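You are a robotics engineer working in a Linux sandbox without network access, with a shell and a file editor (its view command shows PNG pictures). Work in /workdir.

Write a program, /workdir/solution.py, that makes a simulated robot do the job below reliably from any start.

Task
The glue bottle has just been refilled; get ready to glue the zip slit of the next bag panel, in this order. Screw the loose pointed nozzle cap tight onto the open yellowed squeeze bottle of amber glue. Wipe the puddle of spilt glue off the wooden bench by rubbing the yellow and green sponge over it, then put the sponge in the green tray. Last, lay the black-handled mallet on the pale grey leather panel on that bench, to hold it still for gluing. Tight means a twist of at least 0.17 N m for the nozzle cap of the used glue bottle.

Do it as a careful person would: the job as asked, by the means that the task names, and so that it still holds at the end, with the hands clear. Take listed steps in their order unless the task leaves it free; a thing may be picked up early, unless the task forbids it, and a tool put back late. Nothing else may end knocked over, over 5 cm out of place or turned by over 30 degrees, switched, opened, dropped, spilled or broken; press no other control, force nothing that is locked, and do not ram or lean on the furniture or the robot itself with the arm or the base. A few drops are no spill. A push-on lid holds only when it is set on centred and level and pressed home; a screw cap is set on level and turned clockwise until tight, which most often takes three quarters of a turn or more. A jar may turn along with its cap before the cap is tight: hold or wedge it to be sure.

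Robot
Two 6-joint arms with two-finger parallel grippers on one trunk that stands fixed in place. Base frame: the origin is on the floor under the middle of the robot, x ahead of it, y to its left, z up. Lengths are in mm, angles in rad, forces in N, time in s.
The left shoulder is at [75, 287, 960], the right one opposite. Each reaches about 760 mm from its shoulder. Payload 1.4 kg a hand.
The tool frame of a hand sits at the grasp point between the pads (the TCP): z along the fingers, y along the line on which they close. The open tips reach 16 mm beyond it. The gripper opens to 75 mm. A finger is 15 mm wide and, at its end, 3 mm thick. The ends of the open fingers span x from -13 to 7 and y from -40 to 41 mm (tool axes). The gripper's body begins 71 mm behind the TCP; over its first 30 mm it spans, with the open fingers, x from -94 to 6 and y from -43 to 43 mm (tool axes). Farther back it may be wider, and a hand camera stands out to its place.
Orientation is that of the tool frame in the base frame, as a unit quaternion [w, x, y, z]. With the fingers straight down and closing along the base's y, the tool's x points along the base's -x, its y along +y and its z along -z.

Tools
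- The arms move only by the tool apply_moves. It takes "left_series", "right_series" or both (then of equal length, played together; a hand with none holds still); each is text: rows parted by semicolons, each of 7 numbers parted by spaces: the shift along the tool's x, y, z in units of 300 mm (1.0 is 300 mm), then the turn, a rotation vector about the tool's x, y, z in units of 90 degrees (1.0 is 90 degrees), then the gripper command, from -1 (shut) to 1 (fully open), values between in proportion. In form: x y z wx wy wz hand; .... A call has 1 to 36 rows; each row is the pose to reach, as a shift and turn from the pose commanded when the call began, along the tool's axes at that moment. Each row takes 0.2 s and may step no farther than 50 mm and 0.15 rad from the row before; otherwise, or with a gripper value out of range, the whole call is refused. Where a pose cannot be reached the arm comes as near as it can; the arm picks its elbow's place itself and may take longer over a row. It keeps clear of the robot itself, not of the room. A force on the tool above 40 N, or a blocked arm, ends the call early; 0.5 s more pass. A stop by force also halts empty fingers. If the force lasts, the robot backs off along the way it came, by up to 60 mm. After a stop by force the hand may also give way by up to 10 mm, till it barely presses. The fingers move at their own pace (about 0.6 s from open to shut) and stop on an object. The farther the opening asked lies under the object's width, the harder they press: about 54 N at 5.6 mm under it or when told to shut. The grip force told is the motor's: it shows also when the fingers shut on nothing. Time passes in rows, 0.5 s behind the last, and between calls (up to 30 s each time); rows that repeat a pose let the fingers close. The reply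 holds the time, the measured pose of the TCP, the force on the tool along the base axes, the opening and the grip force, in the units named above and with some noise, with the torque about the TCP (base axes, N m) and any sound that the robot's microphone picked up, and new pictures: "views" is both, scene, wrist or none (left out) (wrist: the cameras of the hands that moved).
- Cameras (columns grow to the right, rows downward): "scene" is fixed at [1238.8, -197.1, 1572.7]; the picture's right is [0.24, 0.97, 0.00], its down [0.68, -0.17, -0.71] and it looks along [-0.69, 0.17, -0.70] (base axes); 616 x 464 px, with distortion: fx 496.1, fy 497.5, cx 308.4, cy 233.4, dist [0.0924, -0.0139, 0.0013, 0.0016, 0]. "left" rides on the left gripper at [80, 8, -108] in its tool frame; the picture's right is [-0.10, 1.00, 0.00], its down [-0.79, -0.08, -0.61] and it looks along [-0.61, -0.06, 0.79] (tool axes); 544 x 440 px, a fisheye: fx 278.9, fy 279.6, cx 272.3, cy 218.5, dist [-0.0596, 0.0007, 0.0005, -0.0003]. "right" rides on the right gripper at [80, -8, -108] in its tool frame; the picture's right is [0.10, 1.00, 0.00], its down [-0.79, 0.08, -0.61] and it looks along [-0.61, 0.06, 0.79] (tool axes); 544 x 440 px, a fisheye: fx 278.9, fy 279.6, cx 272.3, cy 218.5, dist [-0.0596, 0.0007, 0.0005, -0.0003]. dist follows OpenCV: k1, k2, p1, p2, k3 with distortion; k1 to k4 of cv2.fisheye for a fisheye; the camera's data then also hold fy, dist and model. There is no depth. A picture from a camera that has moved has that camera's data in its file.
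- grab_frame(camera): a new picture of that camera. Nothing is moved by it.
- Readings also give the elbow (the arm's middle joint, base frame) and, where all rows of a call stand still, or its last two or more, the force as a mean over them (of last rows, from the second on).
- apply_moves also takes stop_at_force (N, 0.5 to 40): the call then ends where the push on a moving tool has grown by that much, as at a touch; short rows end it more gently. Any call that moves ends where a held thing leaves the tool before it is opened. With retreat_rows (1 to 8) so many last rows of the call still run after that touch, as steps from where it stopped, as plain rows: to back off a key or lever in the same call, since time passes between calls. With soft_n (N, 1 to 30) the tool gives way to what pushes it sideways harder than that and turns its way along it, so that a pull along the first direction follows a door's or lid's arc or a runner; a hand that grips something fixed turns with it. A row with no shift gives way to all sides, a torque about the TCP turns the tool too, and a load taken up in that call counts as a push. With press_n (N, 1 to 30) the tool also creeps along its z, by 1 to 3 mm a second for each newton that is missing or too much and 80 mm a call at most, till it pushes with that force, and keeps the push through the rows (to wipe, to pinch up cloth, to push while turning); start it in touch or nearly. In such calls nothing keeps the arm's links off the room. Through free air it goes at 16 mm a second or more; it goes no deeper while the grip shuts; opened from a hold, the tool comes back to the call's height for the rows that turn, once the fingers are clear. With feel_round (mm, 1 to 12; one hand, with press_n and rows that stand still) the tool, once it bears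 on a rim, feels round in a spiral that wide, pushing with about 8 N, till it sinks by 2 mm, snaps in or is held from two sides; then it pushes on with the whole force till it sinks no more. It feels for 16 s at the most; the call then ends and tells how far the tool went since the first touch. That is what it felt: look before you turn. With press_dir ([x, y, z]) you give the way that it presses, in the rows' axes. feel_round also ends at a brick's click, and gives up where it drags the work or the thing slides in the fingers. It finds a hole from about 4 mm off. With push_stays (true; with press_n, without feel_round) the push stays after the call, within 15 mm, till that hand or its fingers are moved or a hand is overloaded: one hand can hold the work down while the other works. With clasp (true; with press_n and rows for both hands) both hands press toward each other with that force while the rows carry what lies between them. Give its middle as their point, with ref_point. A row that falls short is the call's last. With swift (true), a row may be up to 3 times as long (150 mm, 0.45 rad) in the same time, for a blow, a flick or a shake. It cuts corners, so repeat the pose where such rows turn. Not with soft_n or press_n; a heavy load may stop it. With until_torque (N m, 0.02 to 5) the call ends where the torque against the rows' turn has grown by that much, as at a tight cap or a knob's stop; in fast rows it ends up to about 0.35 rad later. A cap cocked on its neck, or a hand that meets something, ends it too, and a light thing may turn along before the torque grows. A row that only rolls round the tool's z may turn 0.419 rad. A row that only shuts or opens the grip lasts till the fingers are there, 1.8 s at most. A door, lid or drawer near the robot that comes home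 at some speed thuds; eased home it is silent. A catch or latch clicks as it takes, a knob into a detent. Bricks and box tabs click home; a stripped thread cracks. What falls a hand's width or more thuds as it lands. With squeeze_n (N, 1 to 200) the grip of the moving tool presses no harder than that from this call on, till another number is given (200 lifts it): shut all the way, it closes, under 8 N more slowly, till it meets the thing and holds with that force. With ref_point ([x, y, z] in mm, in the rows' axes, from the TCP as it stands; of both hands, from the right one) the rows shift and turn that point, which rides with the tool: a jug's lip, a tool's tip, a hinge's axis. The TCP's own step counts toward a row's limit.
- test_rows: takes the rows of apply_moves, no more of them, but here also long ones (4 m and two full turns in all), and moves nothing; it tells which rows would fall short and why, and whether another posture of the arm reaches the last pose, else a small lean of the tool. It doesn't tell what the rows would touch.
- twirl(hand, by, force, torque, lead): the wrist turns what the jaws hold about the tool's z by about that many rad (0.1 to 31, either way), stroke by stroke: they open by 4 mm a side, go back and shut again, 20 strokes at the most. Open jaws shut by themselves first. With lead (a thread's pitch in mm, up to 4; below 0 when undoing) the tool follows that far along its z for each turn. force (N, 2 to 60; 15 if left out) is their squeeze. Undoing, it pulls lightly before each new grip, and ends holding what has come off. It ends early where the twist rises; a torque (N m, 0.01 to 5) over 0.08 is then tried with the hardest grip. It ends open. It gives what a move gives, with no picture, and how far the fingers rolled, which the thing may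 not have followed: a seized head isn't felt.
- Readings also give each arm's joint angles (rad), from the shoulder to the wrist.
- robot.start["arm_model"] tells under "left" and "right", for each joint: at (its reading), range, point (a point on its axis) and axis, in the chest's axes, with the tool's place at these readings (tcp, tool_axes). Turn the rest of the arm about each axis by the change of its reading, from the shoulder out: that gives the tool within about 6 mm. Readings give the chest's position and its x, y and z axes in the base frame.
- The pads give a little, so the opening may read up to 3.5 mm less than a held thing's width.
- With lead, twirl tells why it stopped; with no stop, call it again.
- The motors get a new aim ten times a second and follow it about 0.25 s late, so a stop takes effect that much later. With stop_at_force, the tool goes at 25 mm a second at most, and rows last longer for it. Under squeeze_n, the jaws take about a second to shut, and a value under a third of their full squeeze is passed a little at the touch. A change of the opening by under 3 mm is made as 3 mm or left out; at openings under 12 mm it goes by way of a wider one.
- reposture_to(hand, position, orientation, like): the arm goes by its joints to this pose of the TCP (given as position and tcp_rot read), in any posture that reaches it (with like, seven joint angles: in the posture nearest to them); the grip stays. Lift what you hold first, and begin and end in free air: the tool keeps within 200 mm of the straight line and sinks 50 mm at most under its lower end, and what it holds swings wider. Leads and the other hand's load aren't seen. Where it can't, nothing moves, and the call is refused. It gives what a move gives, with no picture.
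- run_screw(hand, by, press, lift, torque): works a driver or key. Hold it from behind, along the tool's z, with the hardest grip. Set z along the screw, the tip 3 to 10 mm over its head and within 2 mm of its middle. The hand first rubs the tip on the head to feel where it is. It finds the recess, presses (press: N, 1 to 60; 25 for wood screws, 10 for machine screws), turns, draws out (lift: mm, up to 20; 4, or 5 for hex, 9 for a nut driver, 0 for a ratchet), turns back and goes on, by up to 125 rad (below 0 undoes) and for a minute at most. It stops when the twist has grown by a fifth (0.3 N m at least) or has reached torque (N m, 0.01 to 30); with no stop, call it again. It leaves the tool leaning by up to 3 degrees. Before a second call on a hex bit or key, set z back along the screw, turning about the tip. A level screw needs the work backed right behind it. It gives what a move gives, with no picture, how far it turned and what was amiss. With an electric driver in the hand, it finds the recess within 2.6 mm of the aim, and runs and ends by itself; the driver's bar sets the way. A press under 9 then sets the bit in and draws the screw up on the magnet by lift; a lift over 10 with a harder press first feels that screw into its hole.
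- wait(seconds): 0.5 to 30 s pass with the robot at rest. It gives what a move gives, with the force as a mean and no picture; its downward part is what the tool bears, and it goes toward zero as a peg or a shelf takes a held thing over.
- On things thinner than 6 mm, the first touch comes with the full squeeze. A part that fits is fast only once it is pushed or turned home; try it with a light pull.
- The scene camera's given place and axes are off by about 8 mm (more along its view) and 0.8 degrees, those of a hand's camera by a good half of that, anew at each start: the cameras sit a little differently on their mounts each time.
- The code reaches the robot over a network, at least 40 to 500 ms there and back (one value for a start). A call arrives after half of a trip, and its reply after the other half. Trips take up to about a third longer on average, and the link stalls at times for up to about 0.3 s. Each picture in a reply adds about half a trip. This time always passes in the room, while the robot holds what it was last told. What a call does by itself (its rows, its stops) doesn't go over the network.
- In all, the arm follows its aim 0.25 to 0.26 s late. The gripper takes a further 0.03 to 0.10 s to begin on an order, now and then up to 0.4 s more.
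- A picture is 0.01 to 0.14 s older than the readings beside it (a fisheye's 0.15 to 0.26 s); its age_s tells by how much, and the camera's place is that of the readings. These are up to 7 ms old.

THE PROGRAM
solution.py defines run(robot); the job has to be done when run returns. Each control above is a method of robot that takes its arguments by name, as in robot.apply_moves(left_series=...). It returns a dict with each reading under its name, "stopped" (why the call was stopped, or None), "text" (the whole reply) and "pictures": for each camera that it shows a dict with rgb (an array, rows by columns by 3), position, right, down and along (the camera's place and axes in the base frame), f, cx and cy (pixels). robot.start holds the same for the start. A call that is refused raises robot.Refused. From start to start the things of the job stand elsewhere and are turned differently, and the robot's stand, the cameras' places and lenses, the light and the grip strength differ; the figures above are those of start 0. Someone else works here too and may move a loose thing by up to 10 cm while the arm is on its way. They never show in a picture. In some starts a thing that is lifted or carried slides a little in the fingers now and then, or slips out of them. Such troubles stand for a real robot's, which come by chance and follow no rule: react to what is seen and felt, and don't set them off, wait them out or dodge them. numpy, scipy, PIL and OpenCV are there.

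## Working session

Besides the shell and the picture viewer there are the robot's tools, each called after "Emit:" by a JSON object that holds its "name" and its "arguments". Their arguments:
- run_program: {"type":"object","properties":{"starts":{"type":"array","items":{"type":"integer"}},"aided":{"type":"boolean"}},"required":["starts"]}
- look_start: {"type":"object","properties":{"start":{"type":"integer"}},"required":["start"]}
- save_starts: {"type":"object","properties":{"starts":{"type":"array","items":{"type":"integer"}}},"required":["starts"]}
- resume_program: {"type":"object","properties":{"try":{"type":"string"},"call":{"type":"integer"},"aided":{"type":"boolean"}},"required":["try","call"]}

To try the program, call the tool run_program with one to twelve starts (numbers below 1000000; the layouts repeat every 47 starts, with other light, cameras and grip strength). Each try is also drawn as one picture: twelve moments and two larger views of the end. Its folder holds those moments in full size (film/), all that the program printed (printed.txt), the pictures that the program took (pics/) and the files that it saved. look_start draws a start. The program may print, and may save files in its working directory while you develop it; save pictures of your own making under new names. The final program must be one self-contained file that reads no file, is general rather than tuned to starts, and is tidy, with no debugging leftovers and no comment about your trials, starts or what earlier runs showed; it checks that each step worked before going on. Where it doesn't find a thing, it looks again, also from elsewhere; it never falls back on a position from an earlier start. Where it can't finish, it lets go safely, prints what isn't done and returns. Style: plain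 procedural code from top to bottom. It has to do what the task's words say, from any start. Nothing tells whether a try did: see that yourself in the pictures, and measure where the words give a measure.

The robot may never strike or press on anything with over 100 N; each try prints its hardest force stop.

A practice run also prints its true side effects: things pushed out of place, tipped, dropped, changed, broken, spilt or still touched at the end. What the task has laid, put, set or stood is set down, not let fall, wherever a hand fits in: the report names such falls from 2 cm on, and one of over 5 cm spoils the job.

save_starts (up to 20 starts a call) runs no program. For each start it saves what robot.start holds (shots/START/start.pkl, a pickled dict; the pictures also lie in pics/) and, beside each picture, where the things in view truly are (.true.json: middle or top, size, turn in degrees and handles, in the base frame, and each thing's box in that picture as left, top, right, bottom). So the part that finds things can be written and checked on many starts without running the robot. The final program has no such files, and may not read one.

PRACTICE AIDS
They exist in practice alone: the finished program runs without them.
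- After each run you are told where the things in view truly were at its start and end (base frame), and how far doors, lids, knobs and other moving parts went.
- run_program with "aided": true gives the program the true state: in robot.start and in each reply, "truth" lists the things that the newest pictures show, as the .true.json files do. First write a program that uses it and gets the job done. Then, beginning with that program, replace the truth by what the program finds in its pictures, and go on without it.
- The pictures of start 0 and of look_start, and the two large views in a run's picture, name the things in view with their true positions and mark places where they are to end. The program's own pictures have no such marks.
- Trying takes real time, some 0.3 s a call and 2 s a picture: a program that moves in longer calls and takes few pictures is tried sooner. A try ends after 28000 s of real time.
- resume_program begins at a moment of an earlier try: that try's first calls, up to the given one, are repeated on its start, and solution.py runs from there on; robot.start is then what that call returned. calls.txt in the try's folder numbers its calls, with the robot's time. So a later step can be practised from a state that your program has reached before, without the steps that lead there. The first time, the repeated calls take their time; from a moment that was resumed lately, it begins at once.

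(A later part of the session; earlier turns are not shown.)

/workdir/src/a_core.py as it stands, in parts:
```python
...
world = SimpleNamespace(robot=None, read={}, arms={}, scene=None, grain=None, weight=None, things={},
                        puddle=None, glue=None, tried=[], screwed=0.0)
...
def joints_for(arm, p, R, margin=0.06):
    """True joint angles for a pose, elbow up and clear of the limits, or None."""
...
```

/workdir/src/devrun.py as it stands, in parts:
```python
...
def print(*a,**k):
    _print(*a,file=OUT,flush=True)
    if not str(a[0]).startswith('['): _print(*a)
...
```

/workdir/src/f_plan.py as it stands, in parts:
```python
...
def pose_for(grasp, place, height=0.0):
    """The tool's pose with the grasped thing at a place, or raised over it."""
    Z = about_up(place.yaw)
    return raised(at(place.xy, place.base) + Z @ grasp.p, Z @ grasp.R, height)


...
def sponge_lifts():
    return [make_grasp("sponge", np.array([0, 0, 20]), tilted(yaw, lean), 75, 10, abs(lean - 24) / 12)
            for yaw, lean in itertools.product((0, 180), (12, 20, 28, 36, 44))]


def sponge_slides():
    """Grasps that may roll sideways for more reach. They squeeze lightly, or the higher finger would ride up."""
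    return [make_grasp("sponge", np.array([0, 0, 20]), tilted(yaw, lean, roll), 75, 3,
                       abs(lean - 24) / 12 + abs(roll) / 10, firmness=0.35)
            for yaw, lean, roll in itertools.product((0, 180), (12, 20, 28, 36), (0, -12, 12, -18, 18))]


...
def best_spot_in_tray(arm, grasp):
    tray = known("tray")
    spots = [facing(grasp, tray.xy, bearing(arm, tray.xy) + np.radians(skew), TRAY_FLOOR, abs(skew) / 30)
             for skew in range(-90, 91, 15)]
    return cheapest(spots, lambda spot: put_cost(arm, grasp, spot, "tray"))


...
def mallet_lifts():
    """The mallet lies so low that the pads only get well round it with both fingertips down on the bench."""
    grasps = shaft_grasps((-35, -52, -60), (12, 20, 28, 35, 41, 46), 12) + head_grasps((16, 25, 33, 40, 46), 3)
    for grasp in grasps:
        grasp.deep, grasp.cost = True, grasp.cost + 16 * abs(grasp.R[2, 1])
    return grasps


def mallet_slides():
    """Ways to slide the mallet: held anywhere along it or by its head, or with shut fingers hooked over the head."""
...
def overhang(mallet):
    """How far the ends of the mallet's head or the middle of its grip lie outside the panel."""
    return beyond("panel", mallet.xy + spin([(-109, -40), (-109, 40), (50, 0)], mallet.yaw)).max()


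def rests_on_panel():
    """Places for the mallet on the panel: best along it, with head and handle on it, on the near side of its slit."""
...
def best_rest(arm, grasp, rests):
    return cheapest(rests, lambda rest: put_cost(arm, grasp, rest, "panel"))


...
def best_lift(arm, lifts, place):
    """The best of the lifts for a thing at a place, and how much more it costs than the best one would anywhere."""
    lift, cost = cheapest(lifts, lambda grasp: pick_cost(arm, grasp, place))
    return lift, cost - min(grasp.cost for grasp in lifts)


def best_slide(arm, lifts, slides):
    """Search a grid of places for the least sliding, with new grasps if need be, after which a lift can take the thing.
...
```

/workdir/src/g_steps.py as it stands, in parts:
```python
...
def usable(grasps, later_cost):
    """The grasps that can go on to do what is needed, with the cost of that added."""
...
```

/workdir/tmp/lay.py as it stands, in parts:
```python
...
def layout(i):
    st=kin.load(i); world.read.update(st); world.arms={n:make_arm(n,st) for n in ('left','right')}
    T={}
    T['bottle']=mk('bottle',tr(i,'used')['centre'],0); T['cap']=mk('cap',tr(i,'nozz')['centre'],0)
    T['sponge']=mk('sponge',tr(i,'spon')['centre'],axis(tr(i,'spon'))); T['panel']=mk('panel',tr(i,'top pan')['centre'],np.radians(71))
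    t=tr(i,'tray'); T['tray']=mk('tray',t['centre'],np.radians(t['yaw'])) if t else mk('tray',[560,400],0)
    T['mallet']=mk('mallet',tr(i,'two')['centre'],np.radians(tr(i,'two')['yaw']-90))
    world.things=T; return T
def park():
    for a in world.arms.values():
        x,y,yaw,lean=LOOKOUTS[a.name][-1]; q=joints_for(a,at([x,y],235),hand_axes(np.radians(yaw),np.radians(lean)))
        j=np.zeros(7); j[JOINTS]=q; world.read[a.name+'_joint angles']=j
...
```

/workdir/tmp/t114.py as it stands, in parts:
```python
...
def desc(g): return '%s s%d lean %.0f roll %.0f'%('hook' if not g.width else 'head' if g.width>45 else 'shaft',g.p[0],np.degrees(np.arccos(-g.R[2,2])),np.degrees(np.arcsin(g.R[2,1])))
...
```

```bash
cd /workdir && cat src/a_core.py src/b_body.py src/c_move.py
```

```text
"""Cap the glue bottle, wipe up the spilt glue, and weight the leather panel with the mallet.

The arms' readings are some degrees off, so every picture is first located against the grain of
the bench top. All places below are in that bench map's frame (mm, close to the base frame).
"""
import contextlib
import copy
import functools
import heapq
import itertools
from types import SimpleNamespace

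import cv2
import numpy as np
from scipy.optimize import least_squares, minimize
from scipy.spatial.distance import cdist
from scipy.spatial.transform import Rotation

cv2.setNumThreads(1)

BENCH = 760.0                      # height of the bench top
UP = np.array([0.0, 0.0, 1.0])
FINGERS_DOWN = np.diag([-1.0, 1.0, -1.0])
JOINTS = [0, 1, 3, 4, 5, 6]        # the six real joints among the seven that are read
MIDDLE = np.array([0, 0.7, 1.3, 0.7, np.pi / 2, 0])    # their angles with the arm and hand straight ahead
OPEN_TIPS = np.array([[7.0, -39.3, 16.0], [7.0, 39.3, 16.0]])   # tool frame, corners facing the camera

CELL = 1.5                         # mm per cell of the bench map
MAP_X, MAP_Y = np.arange(230, 1020, CELL), np.arange(-780, 680, CELL)
MAP_XY = np.stack(np.meshgrid(MAP_X, MAP_Y, indexing="ij"), -1).astype(np.float32)

world = SimpleNamespace(robot=None, read={}, arms={}, scene=None, grain=None, weight=None, things={},
                        puddle=None, glue=None, tried=[], screwed=0.0)


class Trouble(Exception):
    """A step cannot be finished."""


# ---------------------------------------------------------------- geometry and cameras

def turn(vector):
    return Rotation.from_rotvec(vector).as_matrix()


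def rotvec(R):
    return Rotation.from_matrix(R).as_rotvec()


def about_up(angle):
    return np.array([[np.cos(angle), -np.sin(angle), 0], [np.sin(angle), np.cos(angle), 0], [0, 0, 1]])


def unit(v):
    return np.asarray(v, float) / (np.linalg.norm(v, axis=-1, keepdims=True) + 1e-12)


def heading(angle):
    return np.array([np.cos(angle), np.sin(angle)])


def direction(v):
    return np.arctan2(v[1], v[0])


def wrapped(angle, period=2 * np.pi):
    return (angle + period / 2) % period - period / 2


def spin(xy, angle):
    return np.asarray(xy)[..., :2] @ np.array([[np.cos(angle), np.sin(angle)], [-np.sin(angle), np.cos(angle)]])


def at(xy, height):
    """The point(s) at that height over the bench."""
    xy = np.asarray(xy)[..., :2]
    return np.concatenate([xy, np.full(xy.shape[:-1] + (1,), BENCH + height, np.float32)], -1)


def hand_axes(yaw, lean=0.0, toward=None):
    """Fingers down with the hand's body toward yaw, then tips swung out by lean toward a heading."""
    toward = yaw if toward is None else toward
    return turn(lean * np.array([np.sin(toward), -np.cos(toward), 0])) @ about_up(yaw) @ FINGERS_DOWN


def to_pixels(view, X):
    """Pixels of points given in the camera's own axes."""
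    d = view.dist
    if view.fisheye:
        r = np.hypot(X[..., 0], X[..., 1]) + 1e-6
        t = np.arctan2(r, X[..., 2])
        s = t * t
        k = t * (1 + s * (d[0] + s * (d[1] + s * (d[2] + s * d[3])))) / r
        x, y = X[..., 0] * k, X[..., 1] * k
    else:
        z = np.maximum(X[..., 2], 1.0)
        a, b = np.clip(X[..., 0] / z, -1.5, 1.5), np.clip(X[..., 1] / z, -1.5, 1.5)
        s = np.minimum(a * a + b * b, 1.5)
        k = 1 + s * (d[0] + s * (d[1] + s * d[4]))
        x = a * k + 2 * d[2] * a * b + d[3] * (s + 2 * a * a)
        y = b * k + d[2] * (s + 2 * b * b) + 2 * d[3] * a * b
    return np.stack([view.fx * x + view.cx, view.fy * y + view.cy], -1)


def project(view, X):
    X = np.asarray(X, np.float32)
    return to_pixels(view, (X - view.p.astype(np.float32)) @ view.R.astype(np.float32))


def sample(image, uv, outside=0.0):
    """The image's values at these pixels, interpolated."""
    flat = np.asarray(uv, np.float32).reshape(-1, 2)
    grid = np.resize(flat, (len(flat) // 1024 + 1, 1024, 2))
    out = cv2.remap(image, grid, None, cv2.INTER_LINEAR, borderMode=cv2.BORDER_CONSTANT, borderValue=(outside,) * 4)
    return out.reshape((-1,) + image.shape[2:])[:len(flat)].reshape(uv.shape[:-1] + image.shape[2:])


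def on_bench(rays, p, R):
    """Where rays (camera axes) from a camera at p, R meet the bench top."""
    v = rays @ R.T
    return p[:2] + v[:, :2] * ((BENCH - p[2]) / np.minimum(v[:, 2], -0.02))[:, None]


def rays_to(view, xy):
    return unit((at(xy, 0) - view.p) @ view.R)


def nudged(p, R, x):
    """A pose shifted by x[:3] and turned by x[3:], given as mm at a radius of 200 mm."""
    return p + x[:3], turn(x[3:] / 200) @ R


def pose_gap(p, R, p0, R0):
    return np.r_[p - p0, 200 * rotvec(R @ R0.T)]


def make_view(picture, name):
    """A picture with its lens, its pose as told, and its colours relative to the bench's."""
    u, _, vt = np.linalg.svd(np.array([picture["right"], picture["down"], picture["along"]], float).T)
    view = SimpleNamespace(name=name, rgb=picture["rgb"], p=np.array(picture["position"], float), R=u @ vt,
                           fx=picture["f"], fy=picture.get("fy", picture["f"]), cx=picture["cx"], cy=picture["cy"],
                           dist=[float(d) for d in picture.get("dist", [0] * 5)],
                           fisheye=picture.get("model") == "fisheye", located=False)
    soft = np.log(cv2.GaussianBlur(view.rgb.astype(np.float32), (0, 0), 0.8) + 6)
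    red, yellow, light = soft[..., 0] - soft[..., 1], soft[..., 1] - soft[..., 2], soft[..., 1]
    tan = (red > 0.03) & (red < 0.38) & (yellow > 0.2) & (yellow < 0.75) & (soft[..., 0] > np.log(120))
    if tan.sum() < 500:
        tan = light > np.median(light)
    view.red, view.yellow, view.light = (c - np.median(c[tan]) for c in (red, yellow, light))
    view.wood = (np.abs(view.red) < 0.07) & (np.abs(view.yellow) < 0.1) & (view.light > -0.5)
    return view


# ---------------------------------------------------------------- locating a camera by the bench's grain

def grain_of(view):
    """The bench's grain as this view shows it from above, and how finely it shows each cell."""
    X = at(MAP_XY, 0)
    uv = project(view, X)
    far2 = ((X - view.p.astype(np.float32)) ** 2).sum(-1)
    pixel = far2 / (view.fx * float(view.p[2] - BENCH))
    wood = cv2.erode(view.wood.astype(np.uint8), np.ones((5, 5), np.uint8)).astype(np.float32)
    seen = ((sample(wood, uv) > 0.9) & (pixel < 6)).astype(np.float32)
    grey = np.log(view.rgb.astype(np.float32).mean(2) + 4)
    grey = sample(cv2.GaussianBlur(grey, (0, 0), 0.6), uv) * seen
    fine, broad = (cv2.GaussianBlur(grey, (0, 0), s) / (cv2.GaussianBlur(seen, (0, 0), s) + 1e-6) for s in (0.9, 4))
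    grain = (fine - broad) * seen
    spread = 1.48 * np.median(np.abs(grain[seen > 0])) if seen.any() else 1.0
    grain = np.clip(grain / (spread + 1e-6), -3, 3)
    seen *= cv2.dilate(cv2.GaussianBlur(np.abs(grain), (0, 0), 1.5), np.ones((5, 5), np.uint8)) < 1.9   # no shadow rims
    return grain * seen, seen / (2 + pixel ** 2)


def match_grain(a, seen_a, b, seen_b, reach, stride=18):
    """Places in map a, and the places within reach cells of them where map b shows the same grain."""
    half = 15
    w = half + reach
    cover = [cv2.blur((s > 0).astype(np.float32), (2 * half + 1,) * 2) for s in (seen_a, seen_b)]
    pairs = []
    for i, j in itertools.product(range(w, a.shape[0] - w, stride), range(w, a.shape[1] - w, stride)):
        if cover[0][i, j] < 0.65 or cover[1][i, j] < 0.55:
            continue
        s = cv2.matchTemplate(b[i - w:i + w + 1, j - w:j + w + 1], a[i - half:i + half + 1, j - half:j + half + 1],
                              cv2.TM_CCORR_NORMED)
        m, n = np.unravel_index(s.argmax(), s.shape)
        if s[m, n] > 0.28 and min(m, n) > 0 and max(m, n) < 2 * reach:
            peak = [0.5 * (lo - hi) / (lo - 2 * s[m, n] + hi - 1e-9)
                    for lo, hi in ((s[m - 1, n], s[m + 1, n]), (s[m, n - 1], s[m, n + 1]))]
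            pairs.append([MAP_XY[i, j], MAP_XY[i, j] + CELL * (np.array([m, n]) + peak - reach)])
    pairs = np.array(pairs, float).reshape(-1, 2, 2)
    return pairs[:, 0], pairs[:, 1]


def fit_to_map(view, reach):
    """Move the view's pose till its grain lies on the map's. Tells whether that succeeded."""
    for k, cells in enumerate((reach, 5, 3)):
        here, there = match_grain(*grain_of(view), world.grain, world.weight, cells, 18 if k == 0 else 13)
        if len(here) < 10:
            return False
        if k == 0:
            _, agree = cv2.findHomography(here, there, cv2.RANSAC, 2.5, maxIters=4000)
            if agree is None or agree.sum() < max(9, 0.2 * len(here)):
                return False
            here, there = here[agree.ravel() > 0], there[agree.ravel() > 0]
        rays = rays_to(view, here)
        fit = least_squares(lambda x: np.r_[(on_bench(rays, *nudged(view.p, view.R, x)) - there).ravel(), 0.02 * x],
                            np.zeros(6), loss="soft_l1" if k == 0 else "cauchy", f_scale=0.7)
        view.p, view.R = nudged(view.p, view.R, fit.x)
    view.support = int((np.linalg.norm(fit.fun[:-6].reshape(-1, 2), axis=1) < 1.3).sum())
    return view.support >= max(16, 0.4 * len(here))


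def locate(view, widely=False):
    """Find the view's true pose from the one it has; widely, also from guesses some degrees away."""
    p, R = view.p, view.R
    guesses = sorted(itertools.product((0, -1, 1), repeat=3), key=np.linalg.norm) if widely else [(0, 0, 0)]
    for guess in guesses:
        view.p, view.R = p, turn(np.radians([3.5, 3.5, 5]) * guess) @ R
        if fit_to_map(view, 26 if widely else 14):
            view.located = True
            return True
    view.p, view.R = p, R
    return False


def add_to_map(view):
    grain, weight = grain_of(view)
    total = world.weight + weight
    world.grain = (world.grain * world.weight + grain * weight) / (total + 1e-9)
    world.weight = total


# ---------------------------------------------------------------- the arms' kinematics

def make_arm(name, start):
    model = start["arm_model"][name]
    C, c = np.array(start["chest axes"]).T, np.array(start["chest position"])
    u, _, vt = np.linalg.svd(C @ np.array(model["tool_axes"]).T)
    arm = SimpleNamespace(name=name, zero=np.array(model["at"])[JOINTS], limits=np.array(model["range"])[JOINTS],
                          points=np.array(model["point"])[JOINTS] @ C.T + c,
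                          axes=unit(np.array(model["axis"])[JOINTS] @ C.T), tcp=C @ model["tcp"] + c, tool=u @ vt,
                          bias=np.zeros(6), grip=1.0, spread=75, load=None, burden=0.0, adrift=False)
    p, arm.middle_axes, points, axes = chain(arm, MIDDLE)
    wrist = points[5] + axes[5] * ((points[4] - points[5]) @ axes[5])
    arm.wrist = (wrist - p) @ arm.middle_axes
    in_tool = axes @ arm.middle_axes
    arm.senses = np.sign(np.r_[axes[0, 2], axes[1:4, 1], in_tool[4, 0], in_tool[5, 2]])
    in_arms_plane = [x - points[0, 0] - 1j * z for x, _, z in (*points[1:4], wrist)]
    arm.links = np.diff(in_arms_plane, prepend=0)
    arm.aim, arm.aimed, arm.trail = read_pose(arm), read_joints(arm), np.zeros(6)
    view = make_view(start["pictures"][name], name)
    arm.lens_p, arm.lens_R = arm.aim[1].T @ (view.p - arm.aim[0]), arm.aim[1].T @ view.R
    return arm


def chain(arm, q):
    """The tool's place and axes at these joint angles, and each joint's point and axis."""
    R, t, points, axes = np.eye(3), np.zeros(3), [], []
    for step, point, axis in zip(turn(arm.axes * (q - arm.zero)[:, None]), arm.points, arm.axes):
        points.append(R @ point + t)
        axes.append(R @ axis)
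        t, R = t + R @ (point - step @ point), R @ step
    return R @ arm.tcp + t, R @ arm.tool, np.array(points), np.array(axes)


def bearing(arm, p):
    return direction(p[:2] - arm.points[0, :2])


def joints_for(arm, p, R, margin=0.06):
    """True joint angles for a pose, elbow up and clear of the limits, or None."""
    wrist = p + R @ arm.wrist
    yaw = bearing(arm, wrist)
    M = arm.middle_axes.T @ about_up(-yaw) @ R
    pitch, swing, roll = np.arctan2(M[0, 2], M[2, 2]), np.arcsin(np.clip(-M[1, 2], -1, 1)), np.arctan2(M[1, 0], M[1, 1])
    shoulder, upper, fore, last = arm.links
    span = np.linalg.norm((wrist - arm.points[0])[:2]) - 1j * wrist[2] - shoulder - last * np.exp(1j * pitch)
    cosine = (abs(span) ** 2 - abs(upper) ** 2 - abs(fore) ** 2) / (2 * abs(upper * fore))
    if abs(cosine) > 1:
        return None
    elbow = np.arccos(cosine) - np.angle(fore / upper)
    lift = np.angle(span / (upper + fore * np.exp(1j * elbow)))
    q = MIDDLE + arm.senses * [yaw, lift, elbow, wrapped(pitch - lift - elbow), swing, roll]
    inside = (q > arm.limits[:, 0] + arm.bias + margin) & (q < arm.limits[:, 1] + arm.bias - margin)
    return q if inside.all() and q[2] > 0.38 else None


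def read_joints(arm):
    return np.array(world.read[arm.name + "_joint angles"])[JOINTS]


def true_joints(arm):
    return read_joints(arm) + arm.bias


def read_pose(arm):
    w, x, y, z = world.read[arm.name + "_tcp_rot"]
    return np.array(world.read[arm.name + "_position"]), Rotation.from_quat([x, y, z, w]).as_matrix()


def tool_pose(arm):
    """Where the tool truly is: the reading, corrected by the joints' known bias."""
    q = read_joints(arm)
    p, R = chain(arm, q + arm.bias)[:2]
    return read_pose(arm)[0] + p - chain(arm, q)[0], R


def camera_pose(arm, p, R):
    return p + R @ arm.lens_p, R @ arm.lens_R


def opening(arm):
    return world.read[arm.name + "_opening"]


# ---------------------------------------------------------------- the robot's body and what stands in its way

# Each thing as upright blocks in its own frame: x, y, half length, half width, corner radius, height.
BLOCKS = {"bottle": [(0, 0, 32, 32, 32, 90), (0, 0, 24, 24, 24, 98), (0, 0, 16, 16, 16, 121)],
          "cap": [(0, 0, 16, 16, 16, 15), (0, 0, 5, 5, 5, 67)],
          "tray": [(0, 0, 91, 91, 8, 25)],
          "panel": [(0, 0, 107, 72, 14, 5)],
          "sponge": [(0, 0, 46, 31, 8, 32)],
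          "mallet": [(-109, 0, 15.5, 42.5, 6, 32), (-52, 0, 43, 6.5, 0, 22), (57, 0, 68, 11.5, 8, 28)]}


def outside(xy, blocks):
    """Distance of points from each block's footprint, below 0 inside it."""
    blocks = np.asarray(blocks, float)
    d = np.abs(xy[..., None, :] - blocks[:, :2]) - blocks[:, 2:4] + blocks[:, 4:5]
    return np.linalg.norm(np.maximum(d, 0), axis=-1) + np.minimum(d.max(-1), 0) - blocks[:, 4]


@functools.cache
def bare_hand(side, width):
    balls = [(x, y, -80, 21, 0) for x in (-77, -55, -33, -11) for y in (-26, 0, 26)]
    balls += [(-44, 0, -105, 32, 0), (-44, 0, -135, 34, 0), (84, side * 8, -115, 17, 0)]
    balls += [(x, side * 8, -114, 8, 0) for x in (5, 20, 35, 50, 65)]
    for finger in (-1, 1):
        balls += [(x, finger * (width / 2 + 10), -51, 11, 0) for x in range(-82, 0, 16)]
        for z in (14, 9, 2, -7, -19, -33):
            r, back = 1.5 + (16 - z) * 0.147, 13 + (16 - z) * 0.55
            balls += [(x, finger * (width / 2 + r), z, r, 1) for x in np.linspace(r - back, 8 - r, 4)]
    return np.array(balls, float)


def hand_balls(arm, width, grasp=None, slack=0.0):
    """Balls (x, y, z, radius; tool frame) round the hand at this opening and, with slack, round what it grasps.

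    A fifth number is 1 for the parts that are meant to touch things: the fingers and the load.
    """
    balls = [bare_hand(1 if arm.name == "left" else -1, round(width))]
    for x, y, length, across, _, height in BLOCKS[grasp.name] if grasp else []:
        r = min(length, across, height / 2)
        spots = (np.linspace(r - half, half - r, int(1.4 * half / r)) for half in (length, across))
        balls += [(*([x + u, y + v, height - r] - grasp.p) @ grasp.R, r + slack, 1)
                  for u, v in itertools.product(*spots)]
    return np.vstack(balls)


def own_balls(arm, slack=0.0):
    return hand_balls(arm, opening(arm), arm.load, slack)


def body_balls(arm, q, hand):
    """The hand's balls and more round the arm, in the base frame, at these true joint angles."""
    p, R, points, axes = chain(arm, q)
    wrist = points[5] - 35 * R[:, 2]
    elbow = points[2] + 35 * np.cross(unit(points[3] - points[2]), axes[2])
    links = [np.linspace([*wrist, 36, 0], [*wrist + 1.7 * (points[4] - wrist), 39, 0], 3),
             np.linspace([*wrist, 36, 0], [*points[3], 40, 0], 3)[1:],
             np.linspace([*points[3], 40, 0], [*elbow, 48, 0], 7)[1:],
             np.linspace([*points[2], 50, 0], [*points[1], 44, 0], 6)[1:]]
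    return np.vstack([np.c_[hand[:, :3] @ R.T + p, hand[:, 3:]]] + links)


def other_arm(arm):
    return world.arms["left" if arm.name == "right" else "right"]


def other_balls(arm):
    other = other_arm(arm)
    return body_balls(other, true_joints(other), own_balls(other))


def gap_between(a, b):
    return (cdist(a[:, :3], b[:, :3]) - a[:, 3:4] - b[:, 3]).min()


def gap_to(balls, thing):
    beside = outside(spin(balls[:, :2] - thing.xy, -thing.yaw), BLOCKS[thing.name])
    above = balls[:, 2:3] - BENCH - thing.base - np.array(BLOCKS[thing.name])[:, 5]
    return (np.hypot(beside.clip(0), above.clip(0)) + np.maximum(beside, above).clip(None, 0) - balls[:, 3:4]).min()


def clearance(balls, touching=()):
    """Least gap between balls and the bench or the things; fingers and load may meet the ones named."""
    rigid = balls[balls[:, 4] == 0]
    part = rigid if "bench" in touching else balls
    return min([(part[:, 2] - part[:, 3]).min() - BENCH]
               + [gap_to(rigid if thing.name in touching else balls, thing) for thing in world.things.values()])


def room(arm, poses, hand, touching=()):
    """Least clearance of the arm over these poses; far below 0 if one of them is out of reach."""
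    postures = list(itertools.takewhile(lambda q: q is not None, (joints_for(arm, *pose) for pose in poses)))
    if len(postures) < len(poses):
        return -1000.0
    balls = np.vstack([body_balls(arm, q, hand) for q in postures])
    return min(clearance(balls, touching), gap_between(balls, other_balls(arm)))


# ---------------------------------------------------------------- moving

STIFFNESS = np.array([70, 70, 70, 20, 20, 20.0])      # of the joints, N m per rad
DRAG = np.array([2, 11, 5, 3.5, 3.5, 4]) / 1000       # rad by which friction makes each joint trail


def note(reply):
    world.read.update({key: value for key, value in reply.items() if key != "pictures"})
    return reply


def anchor(arm):
    """After a move that ended early the commanded pose is in doubt. Set it anew, if the robot can."""
    x, y, z, w = Rotation.from_matrix(arm.aim[1]).as_quat()
    with contextlib.suppress(world.robot.Refused):
        note(world.robot.reposture_to(hand=arm.name, position=arm.aim[0].tolist(), orientation=[w, x, y, z],
                                      like=world.read[arm.name + "_joint angles"]))
        arm.adrift = False


def play(arm, poses, **options):
    """Send poses (as the arm reads them) as rows, in as many calls as it takes."""
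    for first in range(0, len(poses), 36):
        (p0, R0), part = arm.aim, poses[first:first + 36]
        rows = [np.r_[R0.T @ (p - p0) / 300, rotvec(R0.T @ R) / (np.pi / 2), arm.grip] for p, R in part]
        text = "; ".join(" ".join(f"{v:.5f}" for v in row) for row in rows)
        reply = note(world.robot.apply_moves(**{arm.name + "_series": text}, **options))
        arm.aim, early = part[-1], reply["stopped"] or "out of reach" in reply["text"]
        if early:
            arm.aim, arm.aimed, arm.trail, arm.adrift = read_pose(arm), read_joints(arm), np.zeros(6), True
        if arm.adrift:
            anchor(arm)
        if reply["stopped"] or (early and np.linalg.norm(pose_gap(*arm.aim, *poses[-1])) > 70):
            raise Trouble(f"the {arm.name} arm stopped: {reply['stopped'] or 'it could get no farther'}")


def set_grip(arm, width, squeeze=200):
    """Open or shut the fingers to a width in mm (0 shuts them on whatever is there)."""
    arm.grip, arm.spread = 2 * width / 75 - 1, width or arm.spread
    play(arm, [arm.aim] * 4, squeeze_n=squeeze)


def between(start, end, step):
    """Poses along the straight line from one pose to another, without the first."""
    shift, twist = end[0] - start[0], rotvec(end[1] @ start[1].T)
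    n = int(max(np.linalg.norm(shift) / step, np.linalg.norm(twist) / min(0.13, step / 150))) + 1
    return [(start[0] + shift * k / n, turn(twist * k / n) @ start[1]) for k in range(1, n + 1)]


def need_joints(arm, p, R):
    q = joints_for(arm, p, R, 0.02)
    if q is None:
        raise Trouble(f"the {arm.name} hand cannot reach {np.round(p)}")
    return q


def give(arm, q, force=(0, 0, 0)):
    """How far beyond q the soft joints have to be aimed to bear the load and to press with a force."""
    p, _, points, axes = chain(arm, q)
    return np.cross(axes, p - points) @ (force + arm.burden * UP) / 1000 / STIFFNESS


def go(arm, aims, step):
    """Aim the joints at these true angles in turn, by straight lines in rows of at most step mm."""
    poses = [arm.aim]
    for q in aims:
        arm.aimed, arm.trail = q - arm.bias, np.clip(arm.trail + q - arm.bias - arm.aimed, -DRAG, DRAG)
        poses += between(poses[-1], chain(arm, arm.aimed)[:2], step)
    play(arm, poses[1:] + poses[-1:])


def steer(arm, p, R):
    """Step to a pose near by. What friction and load made the arm miss by last time is allowed for."""
    q, now = need_joints(arm, p, R), true_joints(arm)
    missed = arm.aimed - read_joints(arm) - arm.trail - give(arm, now)
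    trail = np.where(np.abs(q - now) > 0.0008, np.sign(q - now) * DRAG, arm.trail)
    go(arm, [q + trail + 0.75 * missed + give(arm, q)], 15)


def drive(arm, poses, press=0.0, rub=0.0, step=20):
    """Follow poses while pressing down with so many newtons, and pushing along the way with rub."""
    qs, aims = [true_joints(arm)] + [need_joints(arm, *pose) for pose in poses], []
    for a, b in zip(qs, qs[1:]):
        along = (chain(arm, b)[0] - chain(arm, a)[0]) * [1, 1, 0]
        force = rub * along / max(3.0, np.linalg.norm(along)) - press * UP
        aims.append(b + give(arm, b, force) + DRAG * np.clip((b - a) / 0.002, -1, 1))
    go(arm, aims, step)


def joint_line(a, b, step):
    """Joint angles from a to b, without a, so close that tool and load move about step mm from one to the next."""
    n = int(np.abs(b - a) @ [600, 500, 400, 280, 230, 150] * 0.6 / step) + 1
    return np.linspace(a, b, n + 1)[1:]


def route(arm, start, goal):
    """The lowest clear way between two postures, as the postures at its corners."""
    hand, others = own_balls(arm), other_balls(arm)

    def gap(q):
        balls = body_balls(arm, q, hand)
        return min(clearance(balls), gap_between(balls, others))

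    ends = [(gap(q), chain(arm, q)[0]) for q in (start, goal)]
    ways = []
    for lift in (0, 0.07, 0.14, 0.22, 0.3, 0.4, 0.52, 0.65):
        corners = [q - [0, lift, 0, 0, 0, 0] for q in (start, goal) if lift] + [goal]
        path = np.vstack([joint_line(a, b, 14) for a, b in zip([start] + corners, corners)])
        gaps = np.array([gap(q) for q in path])
        wanted = [min(32, *(g + 0.15 * np.linalg.norm(chain(arm, q)[0] - p) for g, p in ends)) - 4 for q in path]
        if gaps.min() > min(2.0, ends[0][0] - 3):
            ways.append(((gaps - wanted).min(), corners))
            if ways[-1][0] >= 0:
                break
    if not ways:
        raise Trouble(f"the {arm.name} hand finds no clear way to {np.round(ends[1][1])}")
    return max(ways, key=lambda way: way[0])[1]


def travel(arm, p, R):
    """Go to a pose by a way that keeps clear of everything."""
    start = true_joints(arm)
    corners = route(arm, start, need_joints(arm, p, R))
    aims = []
    for a, b in zip([start] + corners, corners):
        aims += [q + give(arm, q) for q in joint_line(a, b, 22 if arm.load else 34)]
        aims += aims[-1:] * 2
    go(arm, aims, 48)
```

```bash
cd /workdir && cat src/d_look.py; cat tmp/t114.py; cat tmp/t206.py; cat tmp/sub.py; cat build.sh
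```

```text
# ---------------------------------------------------------------- looking

# Where each hand looks over the bench from, as x, y, yaw and lean in degrees. It rests at the last place.
LOOKOUTS = {"left": [(400, 80, -25, 12), (500, 220, 10, 28), (380, 380, 0, 10)],
            "right": [(400, -100, 25, 12), (520, -220, -10, 30), (400, -440, -5, 12)]}


def go_to_lookout(arm, index=-1):
    x, y, yaw, lean = LOOKOUTS[arm.name][index]
    travel(arm, at([x, y], 235), hand_axes(np.radians(yaw), np.radians(lean)))


def view_of(reply, name):
    """The view from a reply's picture, with both arms' postures at that moment. A heavy load may have slid."""
    view = make_view(reply["pictures"][name], name)
    view.bodies = {arm.name: (read_joints(arm), own_balls(arm, 9 if arm.burden else 0)) for arm in world.arms.values()}
    return view


def snap(arm):
    """A picture from the hand's camera, posed by the arm's readings."""
    view = view_of(world.robot.grab_frame(camera=arm.name), arm.name)
    view.q = read_joints(arm)
    view.p, view.R = camera_pose(arm, *tool_pose(arm))
    return view


def learn_bias(arm, view):
    """Change the joints' bias, as little as will do, so that the readings agree with a located view."""
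    shift = read_pose(arm)[0] - chain(arm, read_joints(arm))[0]

    def gaps(x):
        p, R = chain(arm, view.q + arm.bias + x / 200)[:2]
        return np.r_[pose_gap(view.p, view.R, *camera_pose(arm, p + shift, R)), 0.08 * x]

    arm.bias = arm.bias + least_squares(gaps, np.zeros(6)).x / 200


def look(arm):
    """A located picture from the hand's camera; it also brings the arm's bias up to date."""
    view = snap(arm)
    if locate(view):
        learn_bias(arm, view)
    return sort_pixels(view)


def look_from_scene():
    view = view_of(world.robot.grab_frame(camera="scene"), "scene")
    view.p, view.R, view.located = world.scene.p, world.scene.R, True
    return sort_pixels(view)


def fingertip(red, guess):
    """The pixel of the dark fingertip that points up the picture near a guess; None unless it is a clean wedge."""
    u0, v0 = int(guess[0]) - 40, int(guess[1]) - 30
    patch = cv2.resize(red[v0:v0 + 76, u0:u0 + 81], None, fx=4, fy=4, interpolation=cv2.INTER_CUBIC)
    dark = patch < np.mean(np.percentile(patch, [5, 80]))
    n, labels, stats, _ = cv2.connectedComponentsWithStats(dark.astype(np.uint8))
    if n < 2:
        return None
    rows, columns = np.nonzero(labels == 1 + stats[1:, cv2.CC_STAT_AREA].argmax())
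    depth = rows - rows.min()
    middle, widths = columns[depth < 12].mean(), np.bincount(depth, minlength=64)[8:64] - np.arange(8, 64)
    stray = (np.abs(columns - middle) > depth + 12)[depth < 64]
    if rows.min() < 8 or widths.min() < -3 or widths.max() > 25 or stray.any():
        return None
    return np.array([u0 + (middle + 0.5) / 4 - 0.5, v0 + rows.min() / 4 - 0.5])


def find_camera_mount(arm, views):
    """Place the hand's camera on the tool by where it sees its own open fingertips.

    Only the fingers are dark in all of its views. While other dark things cling to them, it swings for more views.
    """
    def tips_from(lens_p):
        return to_pixels(views[0], (OPEN_TIPS - lens_p) @ arm.lens_R)

    p, R = tool_pose(arm)
    for swing in (-0.3, 0.3, -0.6, 0.6, -0.9, 0):
        red = np.max([view.rgb[..., 0] for view in views], 0).astype(np.float32)
        tips = [fingertip(red, guess) for guess in tips_from(arm.lens_p)]
        if all(tip is not None for tip in tips):
            arm.lens_p = least_squares(lambda lens_p: (tips_from(lens_p) - tips).ravel(), arm.lens_p).x
            return
        travel(arm, p, about_up(swing) @ R)
        views = views + [snap(arm)]
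    raise Trouble(f"the {arm.name} camera does not show its fingertips")


def adjust_survey(views):
    """Refine the poses of all survey pictures and the arms' biases together, then redraw the map."""
    grains = [grain_of(view) for view in views]
    links = []
    for i, j in itertools.combinations(range(len(views)), 2):
        here, there = match_grain(*grains[i], *grains[j], 4, 24)
        if len(here) > 5:
            links.append((i, j, rays_to(views[i], here), rays_to(views[j], there)))
    arms = list(world.arms.values())

    def gaps(x):
        x = x.reshape(-1, 6)
        poses = [nudged(view.p, view.R, d) for view, d in zip(views, x)]
        scale = np.mean([(view.p[2] - BENCH) / (p[2] - BENCH) for view, (p, _) in zip(views, poses)])
        out = [scale * (on_bench(a, *poses[i]) - on_bench(b, *poses[j])).ravel() for i, j, a, b in links]
        out = [np.sign(e) * np.sqrt(np.log1p((e / 0.5) ** 2)) for e in out] + [0.1 * x[0]]
        for arm, bias in zip(arms, x[-2:]):
            out.append(bias / 8)
            out += [1.5 * pose_gap(*pose, *camera_pose(arm, *chain(arm, view.q + bias / 200)[:2]))
                    for view, pose in zip(views, poses) if view.name == arm.name]
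        return np.concatenate(out)

    start = np.r_[np.zeros(6 * len(views)), 200 * arms[0].bias, 200 * arms[1].bias]
    x = least_squares(gaps, start, ftol=1e-5, max_nfev=25).x.reshape(-1, 6)
    for arm, bias in zip(arms, x[-2:]):
        arm.bias = bias / 200
    world.weight = np.zeros_like(world.weight)
    for view, d in zip(views, x):
        view.p, view.R = nudged(view.p, view.R, d)
        add_to_map(view)


def set_up(robot):
    world.robot = robot
    note(robot.start)
    world.arms = {name: make_arm(name, robot.start) for name in ("left", "right")}
    world.scene = view_of(robot.start, "scene")


def survey():
    """Look over the bench with all three cameras, map its grain and calibrate both arms."""
    world.grain, world.weight = grain_of(world.scene)
    waiting = []
    for arm in world.arms.values():
        views = []
        for index in range(3):
            go_to_lookout(arm, index)
            views.append(snap(arm))
        find_camera_mount(arm, views + [make_view(world.robot.start["pictures"][arm.name], arm.name)])
        waiting += views
    done = [world.scene]
    for widely in (False, True, False, True):
        for view in [view for view in waiting if not view.located]:
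            arm = world.arms[view.name]
            view.p, view.R = camera_pose(arm, *chain(arm, view.q + arm.bias)[:2])
            if locate(view) or (widely and locate(view, True)):
                learn_bias(arm, view)
                add_to_map(view)
                done.append(view)
    if {view.name for view in done} != {"scene", "left", "right"}:
        raise Trouble("the hand cameras could not be located over the bench")
    adjust_survey(done)
    return [sort_pixels(view) for view in done]
exec(open('/workdir/tmp/lay.py').read())
def desc(g): return '%s s%d lean %.0f roll %.0f'%('hook' if not g.width else 'head' if g.width>45 else 'shaft',g.p[0],np.degrees(np.arccos(-g.R[2,2])),np.degrees(np.arcsin(g.R[2,1])))
def clutter(i):
    C={}
    for k in (i,i+47):
        if k>59: break
        for c in ('scene','left','right'):
            for t in kin.truth(k,c):
                if 'centre' in t and not any(t['name'].startswith(n) for n in ('used','nozzle cap of the used','spon','tray','top pan','two')) and 700<t['centre'][2]<900: C[t['name']]=t
    return C
def sim(arm,L,m,C=None):
    s=''
    for k in range(5):
        g,ex=best_lift(arm,L,m); r=ex>(20 if m.base else 4.5) and best_slide(arm,L,mallet_slides())
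        if not r: return s+(' LIFT %s ex %.1f'%(desc(g),ex) if g else ' FAIL')
        d=r[1][-1].xy-m.xy; s+=' slide %s by %s %.0f;'%(desc(r[0]),d.round(),np.degrees(r[1][-1].yaw-m.yaw))
        if C:
            F=np.vstack([footprint('mallet',p) for p in r[1][1:]]); n=min(C,key=lambda n:cdist([C[n]['centre'][:2]],F).min()); dd=cdist([C[n]['centre'][:2]],F).min()
            if dd<130: s+=' (%s %.0f)'%(n,dd)
        m.xy,m.yaw=r[1][-1].xy,r[1][-1].yaw
    return s+' DITHER'
if __name__=='__main__':
  for i in range(int(sys.argv[1]),47,2):
    T=layout(i); T['cap'].xy=T['bottle'].xy; T['cap'].base=106; T.pop('sponge'); park(); arm=world.arms['right']; m=T['mallet']
    rests=rests_on_panel(); L=usable(mallet_lifts(),lambda g:best_rest(arm,g,rests)[1]); t=time.time()
    print(i,len(L),sim(arm,L,m,clutter(i)),'%.1fs'%(time.time()-t),flush=True)
exec(open('/workdir/tmp/t114.py').read().split("if __name__")[0])
mode=sys.argv[2]
def descent_cost(arm, grasp, place, load, onto):
    q = joints_for(arm, *pose_for(grasp, place, 20))
    if q is None: return np.inf
    poses = [pose_for(grasp, place, height) for height in (70, 45, 20, 0)]
    gap = room(arm, poses, hand_balls(arm, grasp.width, load), (grasp.name, "bench", onto))
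    return tightness(gap) + (8 * max(0.0, 0.7 - q[2]) if mode=='old' else np.interp(q[2], (0.38, 0.56, 0.68), (14, 6, 0)))
def q2(arm,g,pl): return joints_for(arm,*pose_for(g,pl,20))[2]
def sim(arm,L,m,slides):
    s=''
    for k in range(5):
        g,ex=best_lift(arm,L,m); r=ex>4.5 and best_slide(arm,L,slides)
        if not r: return s+(' LIFT %s ex %.1f q%.2f'%(desc(g),ex,q2(arm,g,m)) if g else ' FAIL'),g
        d=r[1][-1].xy-m.xy; s+=' slide %s q%.2f by %s %.0f;'%(desc(r[0]),q2(arm,r[0],m),d.round(),np.degrees(r[1][-1].yaw-m.yaw))
        m.xy,m.yaw=r[1][-1].xy,r[1][-1].yaw
    return s+' DITHER',None
for i in range(0,47):
    T=layout(i); T['cap'].xy=T['bottle'].xy; T['cap'].base=106; park(); t=time.time()
    if sys.argv[1]=='m':
        T.pop('sponge'); arm=world.arms['right']; m=T['mallet']
        rests=rests_on_panel(); L=usable(mallet_lifts(),lambda g:best_rest(arm,g,rests)[1])
        s,g=sim(arm,L,m,mallet_slides()); r=g and best_rest(arm,g,rests)[0]
        print(i,s,'put q%.2f oh %.0f'%(q2(arm,g,r),overhang(r)) if r else '',flush=True)
    else:
        arm=world.arms['left']; L=usable(sponge_lifts(),lambda g:best_spot_in_tray(arm,g)[1])
        s,g=sim(arm,L,T['sponge'],sponge_slides()); T.pop('sponge'); r=g and best_spot_in_tray(arm,g)[0]
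        print(i,s,'put q%.2f'%q2(arm,g,r) if r else '',flush=True)
def sub(f,a,b):
    f='/workdir/src/'+f; s=open(f).read(); assert s.count(a)==1,(f,a,s.count(a)); open(f,'w').write(s.replace(a,b))
def cut(f,a,b,new):
    f='/workdir/src/'+f; s=open(f).read(); i=s.index(a); j=s.index(b,i) if b else len(s); open(f,'w').write(s[:i]+new+s[j:])
cd /workdir; if [ "$1" = dev ]; then cat src/[a-g]_*.py src/dev.py src/devrun.py $2 > solution.py; else cat src/[a-g]_*.py > solution.py; fi; python -m py_compile solution.py
```

```bash
cd /workdir && mkdir -p old/src12 && cp src/*.py old/src12/ && (python tmp/t114.py 0 > tmp/before0.txt & python tmp/t114.py 1 > tmp/before1.txt; wait) ; cat tmp/lay.py | head -30; sort -n tmp/before0.txt tmp/before1.txt | grep slide
```

```text
exec(open('/workdir/tmp/off.py').read())
import time
sys.path.insert(0,'/workdir/tmp'); import kin
def tr(i,n):
    for k in (i,i+47):
        if k>59: break
        for c in ('scene','left','right'):
            for t in kin.truth(k,c):
                if t['name'].startswith(n) and 'centre' in t: return t
def axis(t):
    c=np.array(t['corners'])[:,:2]; return direction(max([c[1]-c[0],c[2]-c[1]],key=np.linalg.norm))
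def mk(n,xy,yaw): return SimpleNamespace(name=n,xy=np.array(xy[:2],float),yaw=yaw,base=0.0)
def layout(i):
    st=kin.load(i); world.read.update(st); world.arms={n:make_arm(n,st) for n in ('left','right')}
    T={}
    T['bottle']=mk('bottle',tr(i,'used')['centre'],0); T['cap']=mk('cap',tr(i,'nozz')['centre'],0)
    T['sponge']=mk('sponge',tr(i,'spon')['centre'],axis(tr(i,'spon'))); T['panel']=mk('panel',tr(i,'top pan')['centre'],np.radians(71))
    t=tr(i,'tray'); T['tray']=mk('tray',t['centre'],np.radians(t['yaw'])) if t else mk('tray',[560,400],0)
    T['mallet']=mk('mallet',tr(i,'two')['centre'],np.radians(tr(i,'two')['yaw']-90))
    world.things=T; return T
def park():
    for a in world.arms.values():
        x,y,yaw,lean=LOOKOUTS[a.name][-1]; q=joints_for(a,at([x,y],235),hand_axes(np.radians(yaw),np.radians(lean)))
        j=np.zeros(7); j[JOINTS]=q; world.read[a.name+'_joint angles']=j
world.weight=(MAP_XY[...,0]>330)*1.0
0 7  slide head s-106 lean 50 roll -14 by [-40.   0.] 0; LIFT head s-109 lean 46 roll -0 ex 0.1 0.1s
2 15  slide head s-111 lean 41 roll 14 by [-40.   0.] 40; LIFT head s-109 lean 46 roll -0 ex 0.1 0.2s
6 14  slide shaft s18 lean 38 roll 0 by [-160.    0.] -80; LIFT head s-109 lean 46 roll -0 ex 0.1 2.3s
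8 55  slide head s-109 lean 16 roll -0 by [0. 0.] 20; LIFT shaft s-61 lean 46 roll 0 ex 1.8 0.1s
9 39  slide head s-111 lean 41 roll -14 by [-40.   0.] 20; LIFT shaft s-61 lean 46 roll 0 ex 1.8 0.1s
10 15  slide hook s-100 lean 52 roll 0 by [-160. -160.] 0; LIFT head s-109 lean 46 roll -0 ex 0.1 0.1s
13 39  slide shaft s-51 lean 40 roll -14 by [-80. -40.] 40; LIFT shaft s-61 lean 46 roll 0 ex 1.8 1.2s
14 25  slide shaft s-36 lean 38 roll 0 by [-40.   0.] 0; LIFT head s-109 lean 46 roll -0 ex 0.1 0.1s
22 32  slide shaft s18 lean 38 roll 0 by [-160.    0.] -60; LIFT head s-109 lean 33 roll 0 ex 0.1 2.3s
23 24  slide head s-109 lean 28 roll 0 by [ -40. -160.] 20; LIFT head s-109 lean 40 roll -0 ex 0.3 1.3s
26 26  slide shaft s-49 lean 12 roll 0 by [40.  0.] 0; LIFT shaft s-69 lean 46 roll 0 ex 3.0 1.2s
27 14  slide head s-109 lean 28 roll 0 by [-80.  40.] 80; LIFT head s-109 lean 46 roll -0 ex 0.1 0.7s
28 17  slide head s-109 lean 28 roll 0 by [-40.   0.] 80; LIFT head s-109 lean 40 roll -0 ex 0.0 0.7s
29 26  slide hook s-98 lean 46 roll 0 by [-40.   0.] 0; LIFT shaft s-69 lean 46 roll 0 ex 3.0 0.1s
31 39  slide shaft s-39 lean 18 roll -14 by [  0. -40.] 40; LIFT shaft s-61 lean 46 roll 0 ex 1.8 0.5s
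33 39  slide head s-109 lean 28 roll 0 by [-40.   0.] 20; LIFT shaft s-61 lean 46 roll 0 ex 1.8 0.2s
37 37  slide shaft s-49 lean 12 roll 0 by [-40. -40.] 20; LIFT shaft s-61 lean 46 roll 0 ex 1.8 0.4s
38 39  slide shaft s56 lean 26 roll 0 by [-120.  120.] 80; LIFT shaft s-61 lean 46 roll 0 ex 1.8 4.2s
40 14  slide head s-109 lean 39 roll -0 by [-120. -160.] 20; LIFT head s-109 lean 40 roll -0 ex 2.3 2.3s
```

```bash
cd /workdir && cat > tmp/t210.py <<'EOF'
exec(open('/workdir/tmp/t114.py').read().split("if __name__")[0])
def q2(arm,g,pl,h=0):
    q=joints_for(arm,*pose_for(g,pl,h)); return -1 if q is None else q[2]
def sim(arm,L,m,slides):
    s=''
    for k in range(5):
        g,ex=best_lift(arm,L,m); r=ex>4.5 and best_slide(arm,L,slides)
        if not r: return s+(' LIFT %s ex %.1f q%.2f'%(desc(g),ex,q2(arm,g,m)) if g else ' FAIL'),g
        d=r[1][-1].xy-m.xy; s+=' slide %s q[%s] by %s %.0f;'%(desc(r[0]),' '.join('%.2f'%q2(arm,r[0],p) for p in r[1]),d.round(),np.degrees(r[1][-1].yaw-m.yaw))
        m.xy,m.yaw=r[1][-1].xy,r[1][-1].yaw
    return s+' DITHER',None
for i in range(0,47):
    T=layout(i); T['cap'].xy=T['bottle'].xy; T['cap'].base=106; park(); t=time.time()
    if sys.argv[1]=='m':
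        T.pop('sponge'); arm=world.arms['right']; m=T['mallet']
        rests=rests_on_panel(); L=usable(mallet_lifts(),lambda g:best_rest(arm,g,rests)[1])
        s,g=sim(arm,L,m,mallet_slides()); r=g and best_rest(arm,g,rests)[0]
        print(i,s,'put q%.2f oh %.0f'%(q2(arm,g,r),overhang(r)) if r else '','%.1fs'%(time.time()-t),flush=True)
    else:
        arm=world.arms['left']; L=usable(sponge_lifts(),lambda g:best_spot_in_tray(arm,g)[1])
        s,g=sim(arm,L,T['sponge'],sponge_slides()); T.pop('sponge'); r=g and best_spot_in_tray(arm,g)[0]
        print(i,s,'put q%.2f'%q2(arm,g,r) if r else '',flush=True)
EOF
cat tmp/off.py | head; (python tmp/t210.py m > tmp/before_m.txt & python tmp/t210.py s > tmp/before_s.txt; wait); grep "slide\|FAIL" tmp/before_m.txt; echo;  grep "slide\|FAIL" tmp/before_s.txt
```

```text
import pickle,sys,glob,numpy as np,cv2
np.set_printoptions(precision=2,suppress=True,linewidth=170)
for f in sorted(glob.glob('/workdir/src/[a-g]_*.py')): exec(compile(open(f).read(),f,'exec'))
def loadlog(d):
    L=pickle.load(open(f'/workdir/runs/{d}/log.pkl','rb')); V=[]
    for v in L['views']:
        pic=dict(rgb=v['rgb'],position=v['p'],right=v['R'][:,0],down=v['R'][:,1],along=v['R'][:,2],f=v['fx'],fy=v['fy'],cx=v['cx'],cy=v['cy'],dist=v['dist'],model='fisheye' if v['fisheye'] else 'radial')
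        w=make_view(pic,v['name'])
        for k in v:
            if k!='rgb': setattr(w,k,v[k])
0  slide head s-106 lean 50 roll -14 q[0.89 1.27] by [-40.   0.] 0; LIFT head s-109 lean 46 roll -0 ex 0.1 q0.93 put q0.79 oh -18 2.3s
2  slide head s-111 lean 41 roll 14 q[0.71 0.82 0.95] by [-40.   0.] 40; LIFT head s-109 lean 46 roll -0 ex 0.1 q1.04 put q0.79 oh -18 2.2s
6  slide shaft s18 lean 38 roll 0 q[0.75 1.50 1.90 2.16 2.32] by [-160.    0.] -80; LIFT head s-109 lean 46 roll -0 ex 0.1 q0.95 put q0.79 oh -18 4.5s
8  slide head s-109 lean 16 roll -0 q[1.04 1.35] by [0. 0.] 20; LIFT shaft s-61 lean 46 roll 0 ex 1.8 q1.07 put q0.73 oh -18 1.8s
9  slide head s-111 lean 41 roll -14 q[0.81 1.09] by [-40.   0.] 20; LIFT shaft s-61 lean 46 roll 0 ex 1.8 q0.79 put q0.71 oh -11 2.1s
10  slide hook s-100 lean 52 roll 0 q[0.84 1.22 1.47 1.65 1.78] by [-160. -160.] 0; LIFT head s-109 lean 46 roll -0 ex 0.1 q1.51 put q0.79 oh -18 2.1s
13  slide shaft s-51 lean 40 roll -14 q[0.92 1.10 1.18] by [-80. -40.] 40; LIFT shaft s-61 lean 46 roll 0 ex 1.8 q0.96 put q0.72 oh -11 3.1s
14  slide shaft s-36 lean 38 roll 0 q[0.83 1.22] by [-40.   0.] 0; LIFT head s-109 lean 46 roll -0 ex 0.1 q1.02 put q0.81 oh -22 2.2s
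22  slide shaft s18 lean 38 roll 0 q[1.00 1.50 1.78 1.93 2.13] by [-160.    0.] -60; LIFT head s-109 lean 33 roll 0 ex 0.1 q0.77 put q0.74 oh -22 5.2s
23  slide head s-109 lean 28 roll 0 q[1.01 1.06 0.98 0.85 0.64] by [ -40. -160.] 20; LIFT head s-109 lean 40 roll -0 ex 0.3 q1.01 put q0.73 oh -23 3.5s
26  slide shaft s-49 lean 12 roll 0 q[1.15 0.68] by [40.  0.] 0; LIFT shaft s-69 lean 46 roll 0 ex 3.0 q1.00 put q0.74 oh -9 3.1s
27  slide head s-109 lean 28 roll 0 q[0.98 1.53 1.74 1.56 1.25] by [-80.  40.] 80; LIFT head s-109 lean 46 roll -0 ex 0.1 q1.53 put q0.79 oh -18 2.8s
28  slide head s-109 lean 28 roll 0 q[1.24 1.71 1.76 1.66 1.41] by [-40.   0.] 80; LIFT head s-109 lean 40 roll -0 ex 0.0 q1.32 put q0.78 oh -22 2.9s
29  slide hook s-98 lean 46 roll 0 q[0.73 1.18] by [-40.   0.] 0; LIFT shaft s-69 lean 46 roll 0 ex 3.0 q0.86 put q0.74 oh -9 2.0s
31  slide shaft s-39 lean 18 roll -14 q[0.75 0.96 1.03] by [  0. -40.] 40; LIFT shaft s-61 lean 46 roll 0 ex 1.8 q0.90 put q0.71 oh -11 2.3s
33  slide head s-109 lean 28 roll 0 q[1.23 1.76] by [-40.   0.] 20; LIFT shaft s-61 lean 46 roll 0 ex 1.8 q1.06 put q0.71 oh -11 2.0s
37  slide shaft s-49 lean 12 roll 0 q[1.17 1.59] by [-40. -40.] 20; LIFT shaft s-61 lean 46 roll 0 ex 1.8 q1.78 put q0.72 oh -11 2.7s
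38  slide shaft s56 lean 26 roll 0 q[1.00 1.12 0.59 0.62 0.63] by [-120.  120.] 80; LIFT shaft s-61 lean 46 roll 0 ex 1.8 q1.06 put q0.72 oh -11 5.8s
40  slide head s-109 lean 39 roll -0 q[0.97 1.27 1.02 1.19 0.99] by [-120. -160.] 20; LIFT head s-109 lean 40 roll -0 ex 2.3 q1.26 put q0.75 oh -20 4.3s

4  slide head s-6 lean 23 roll 12 q[0.75 0.98] by [-40.   0.] -20; LIFT head s5 lean 20 roll 0 ex 0.0 q0.77 put q1.27
```

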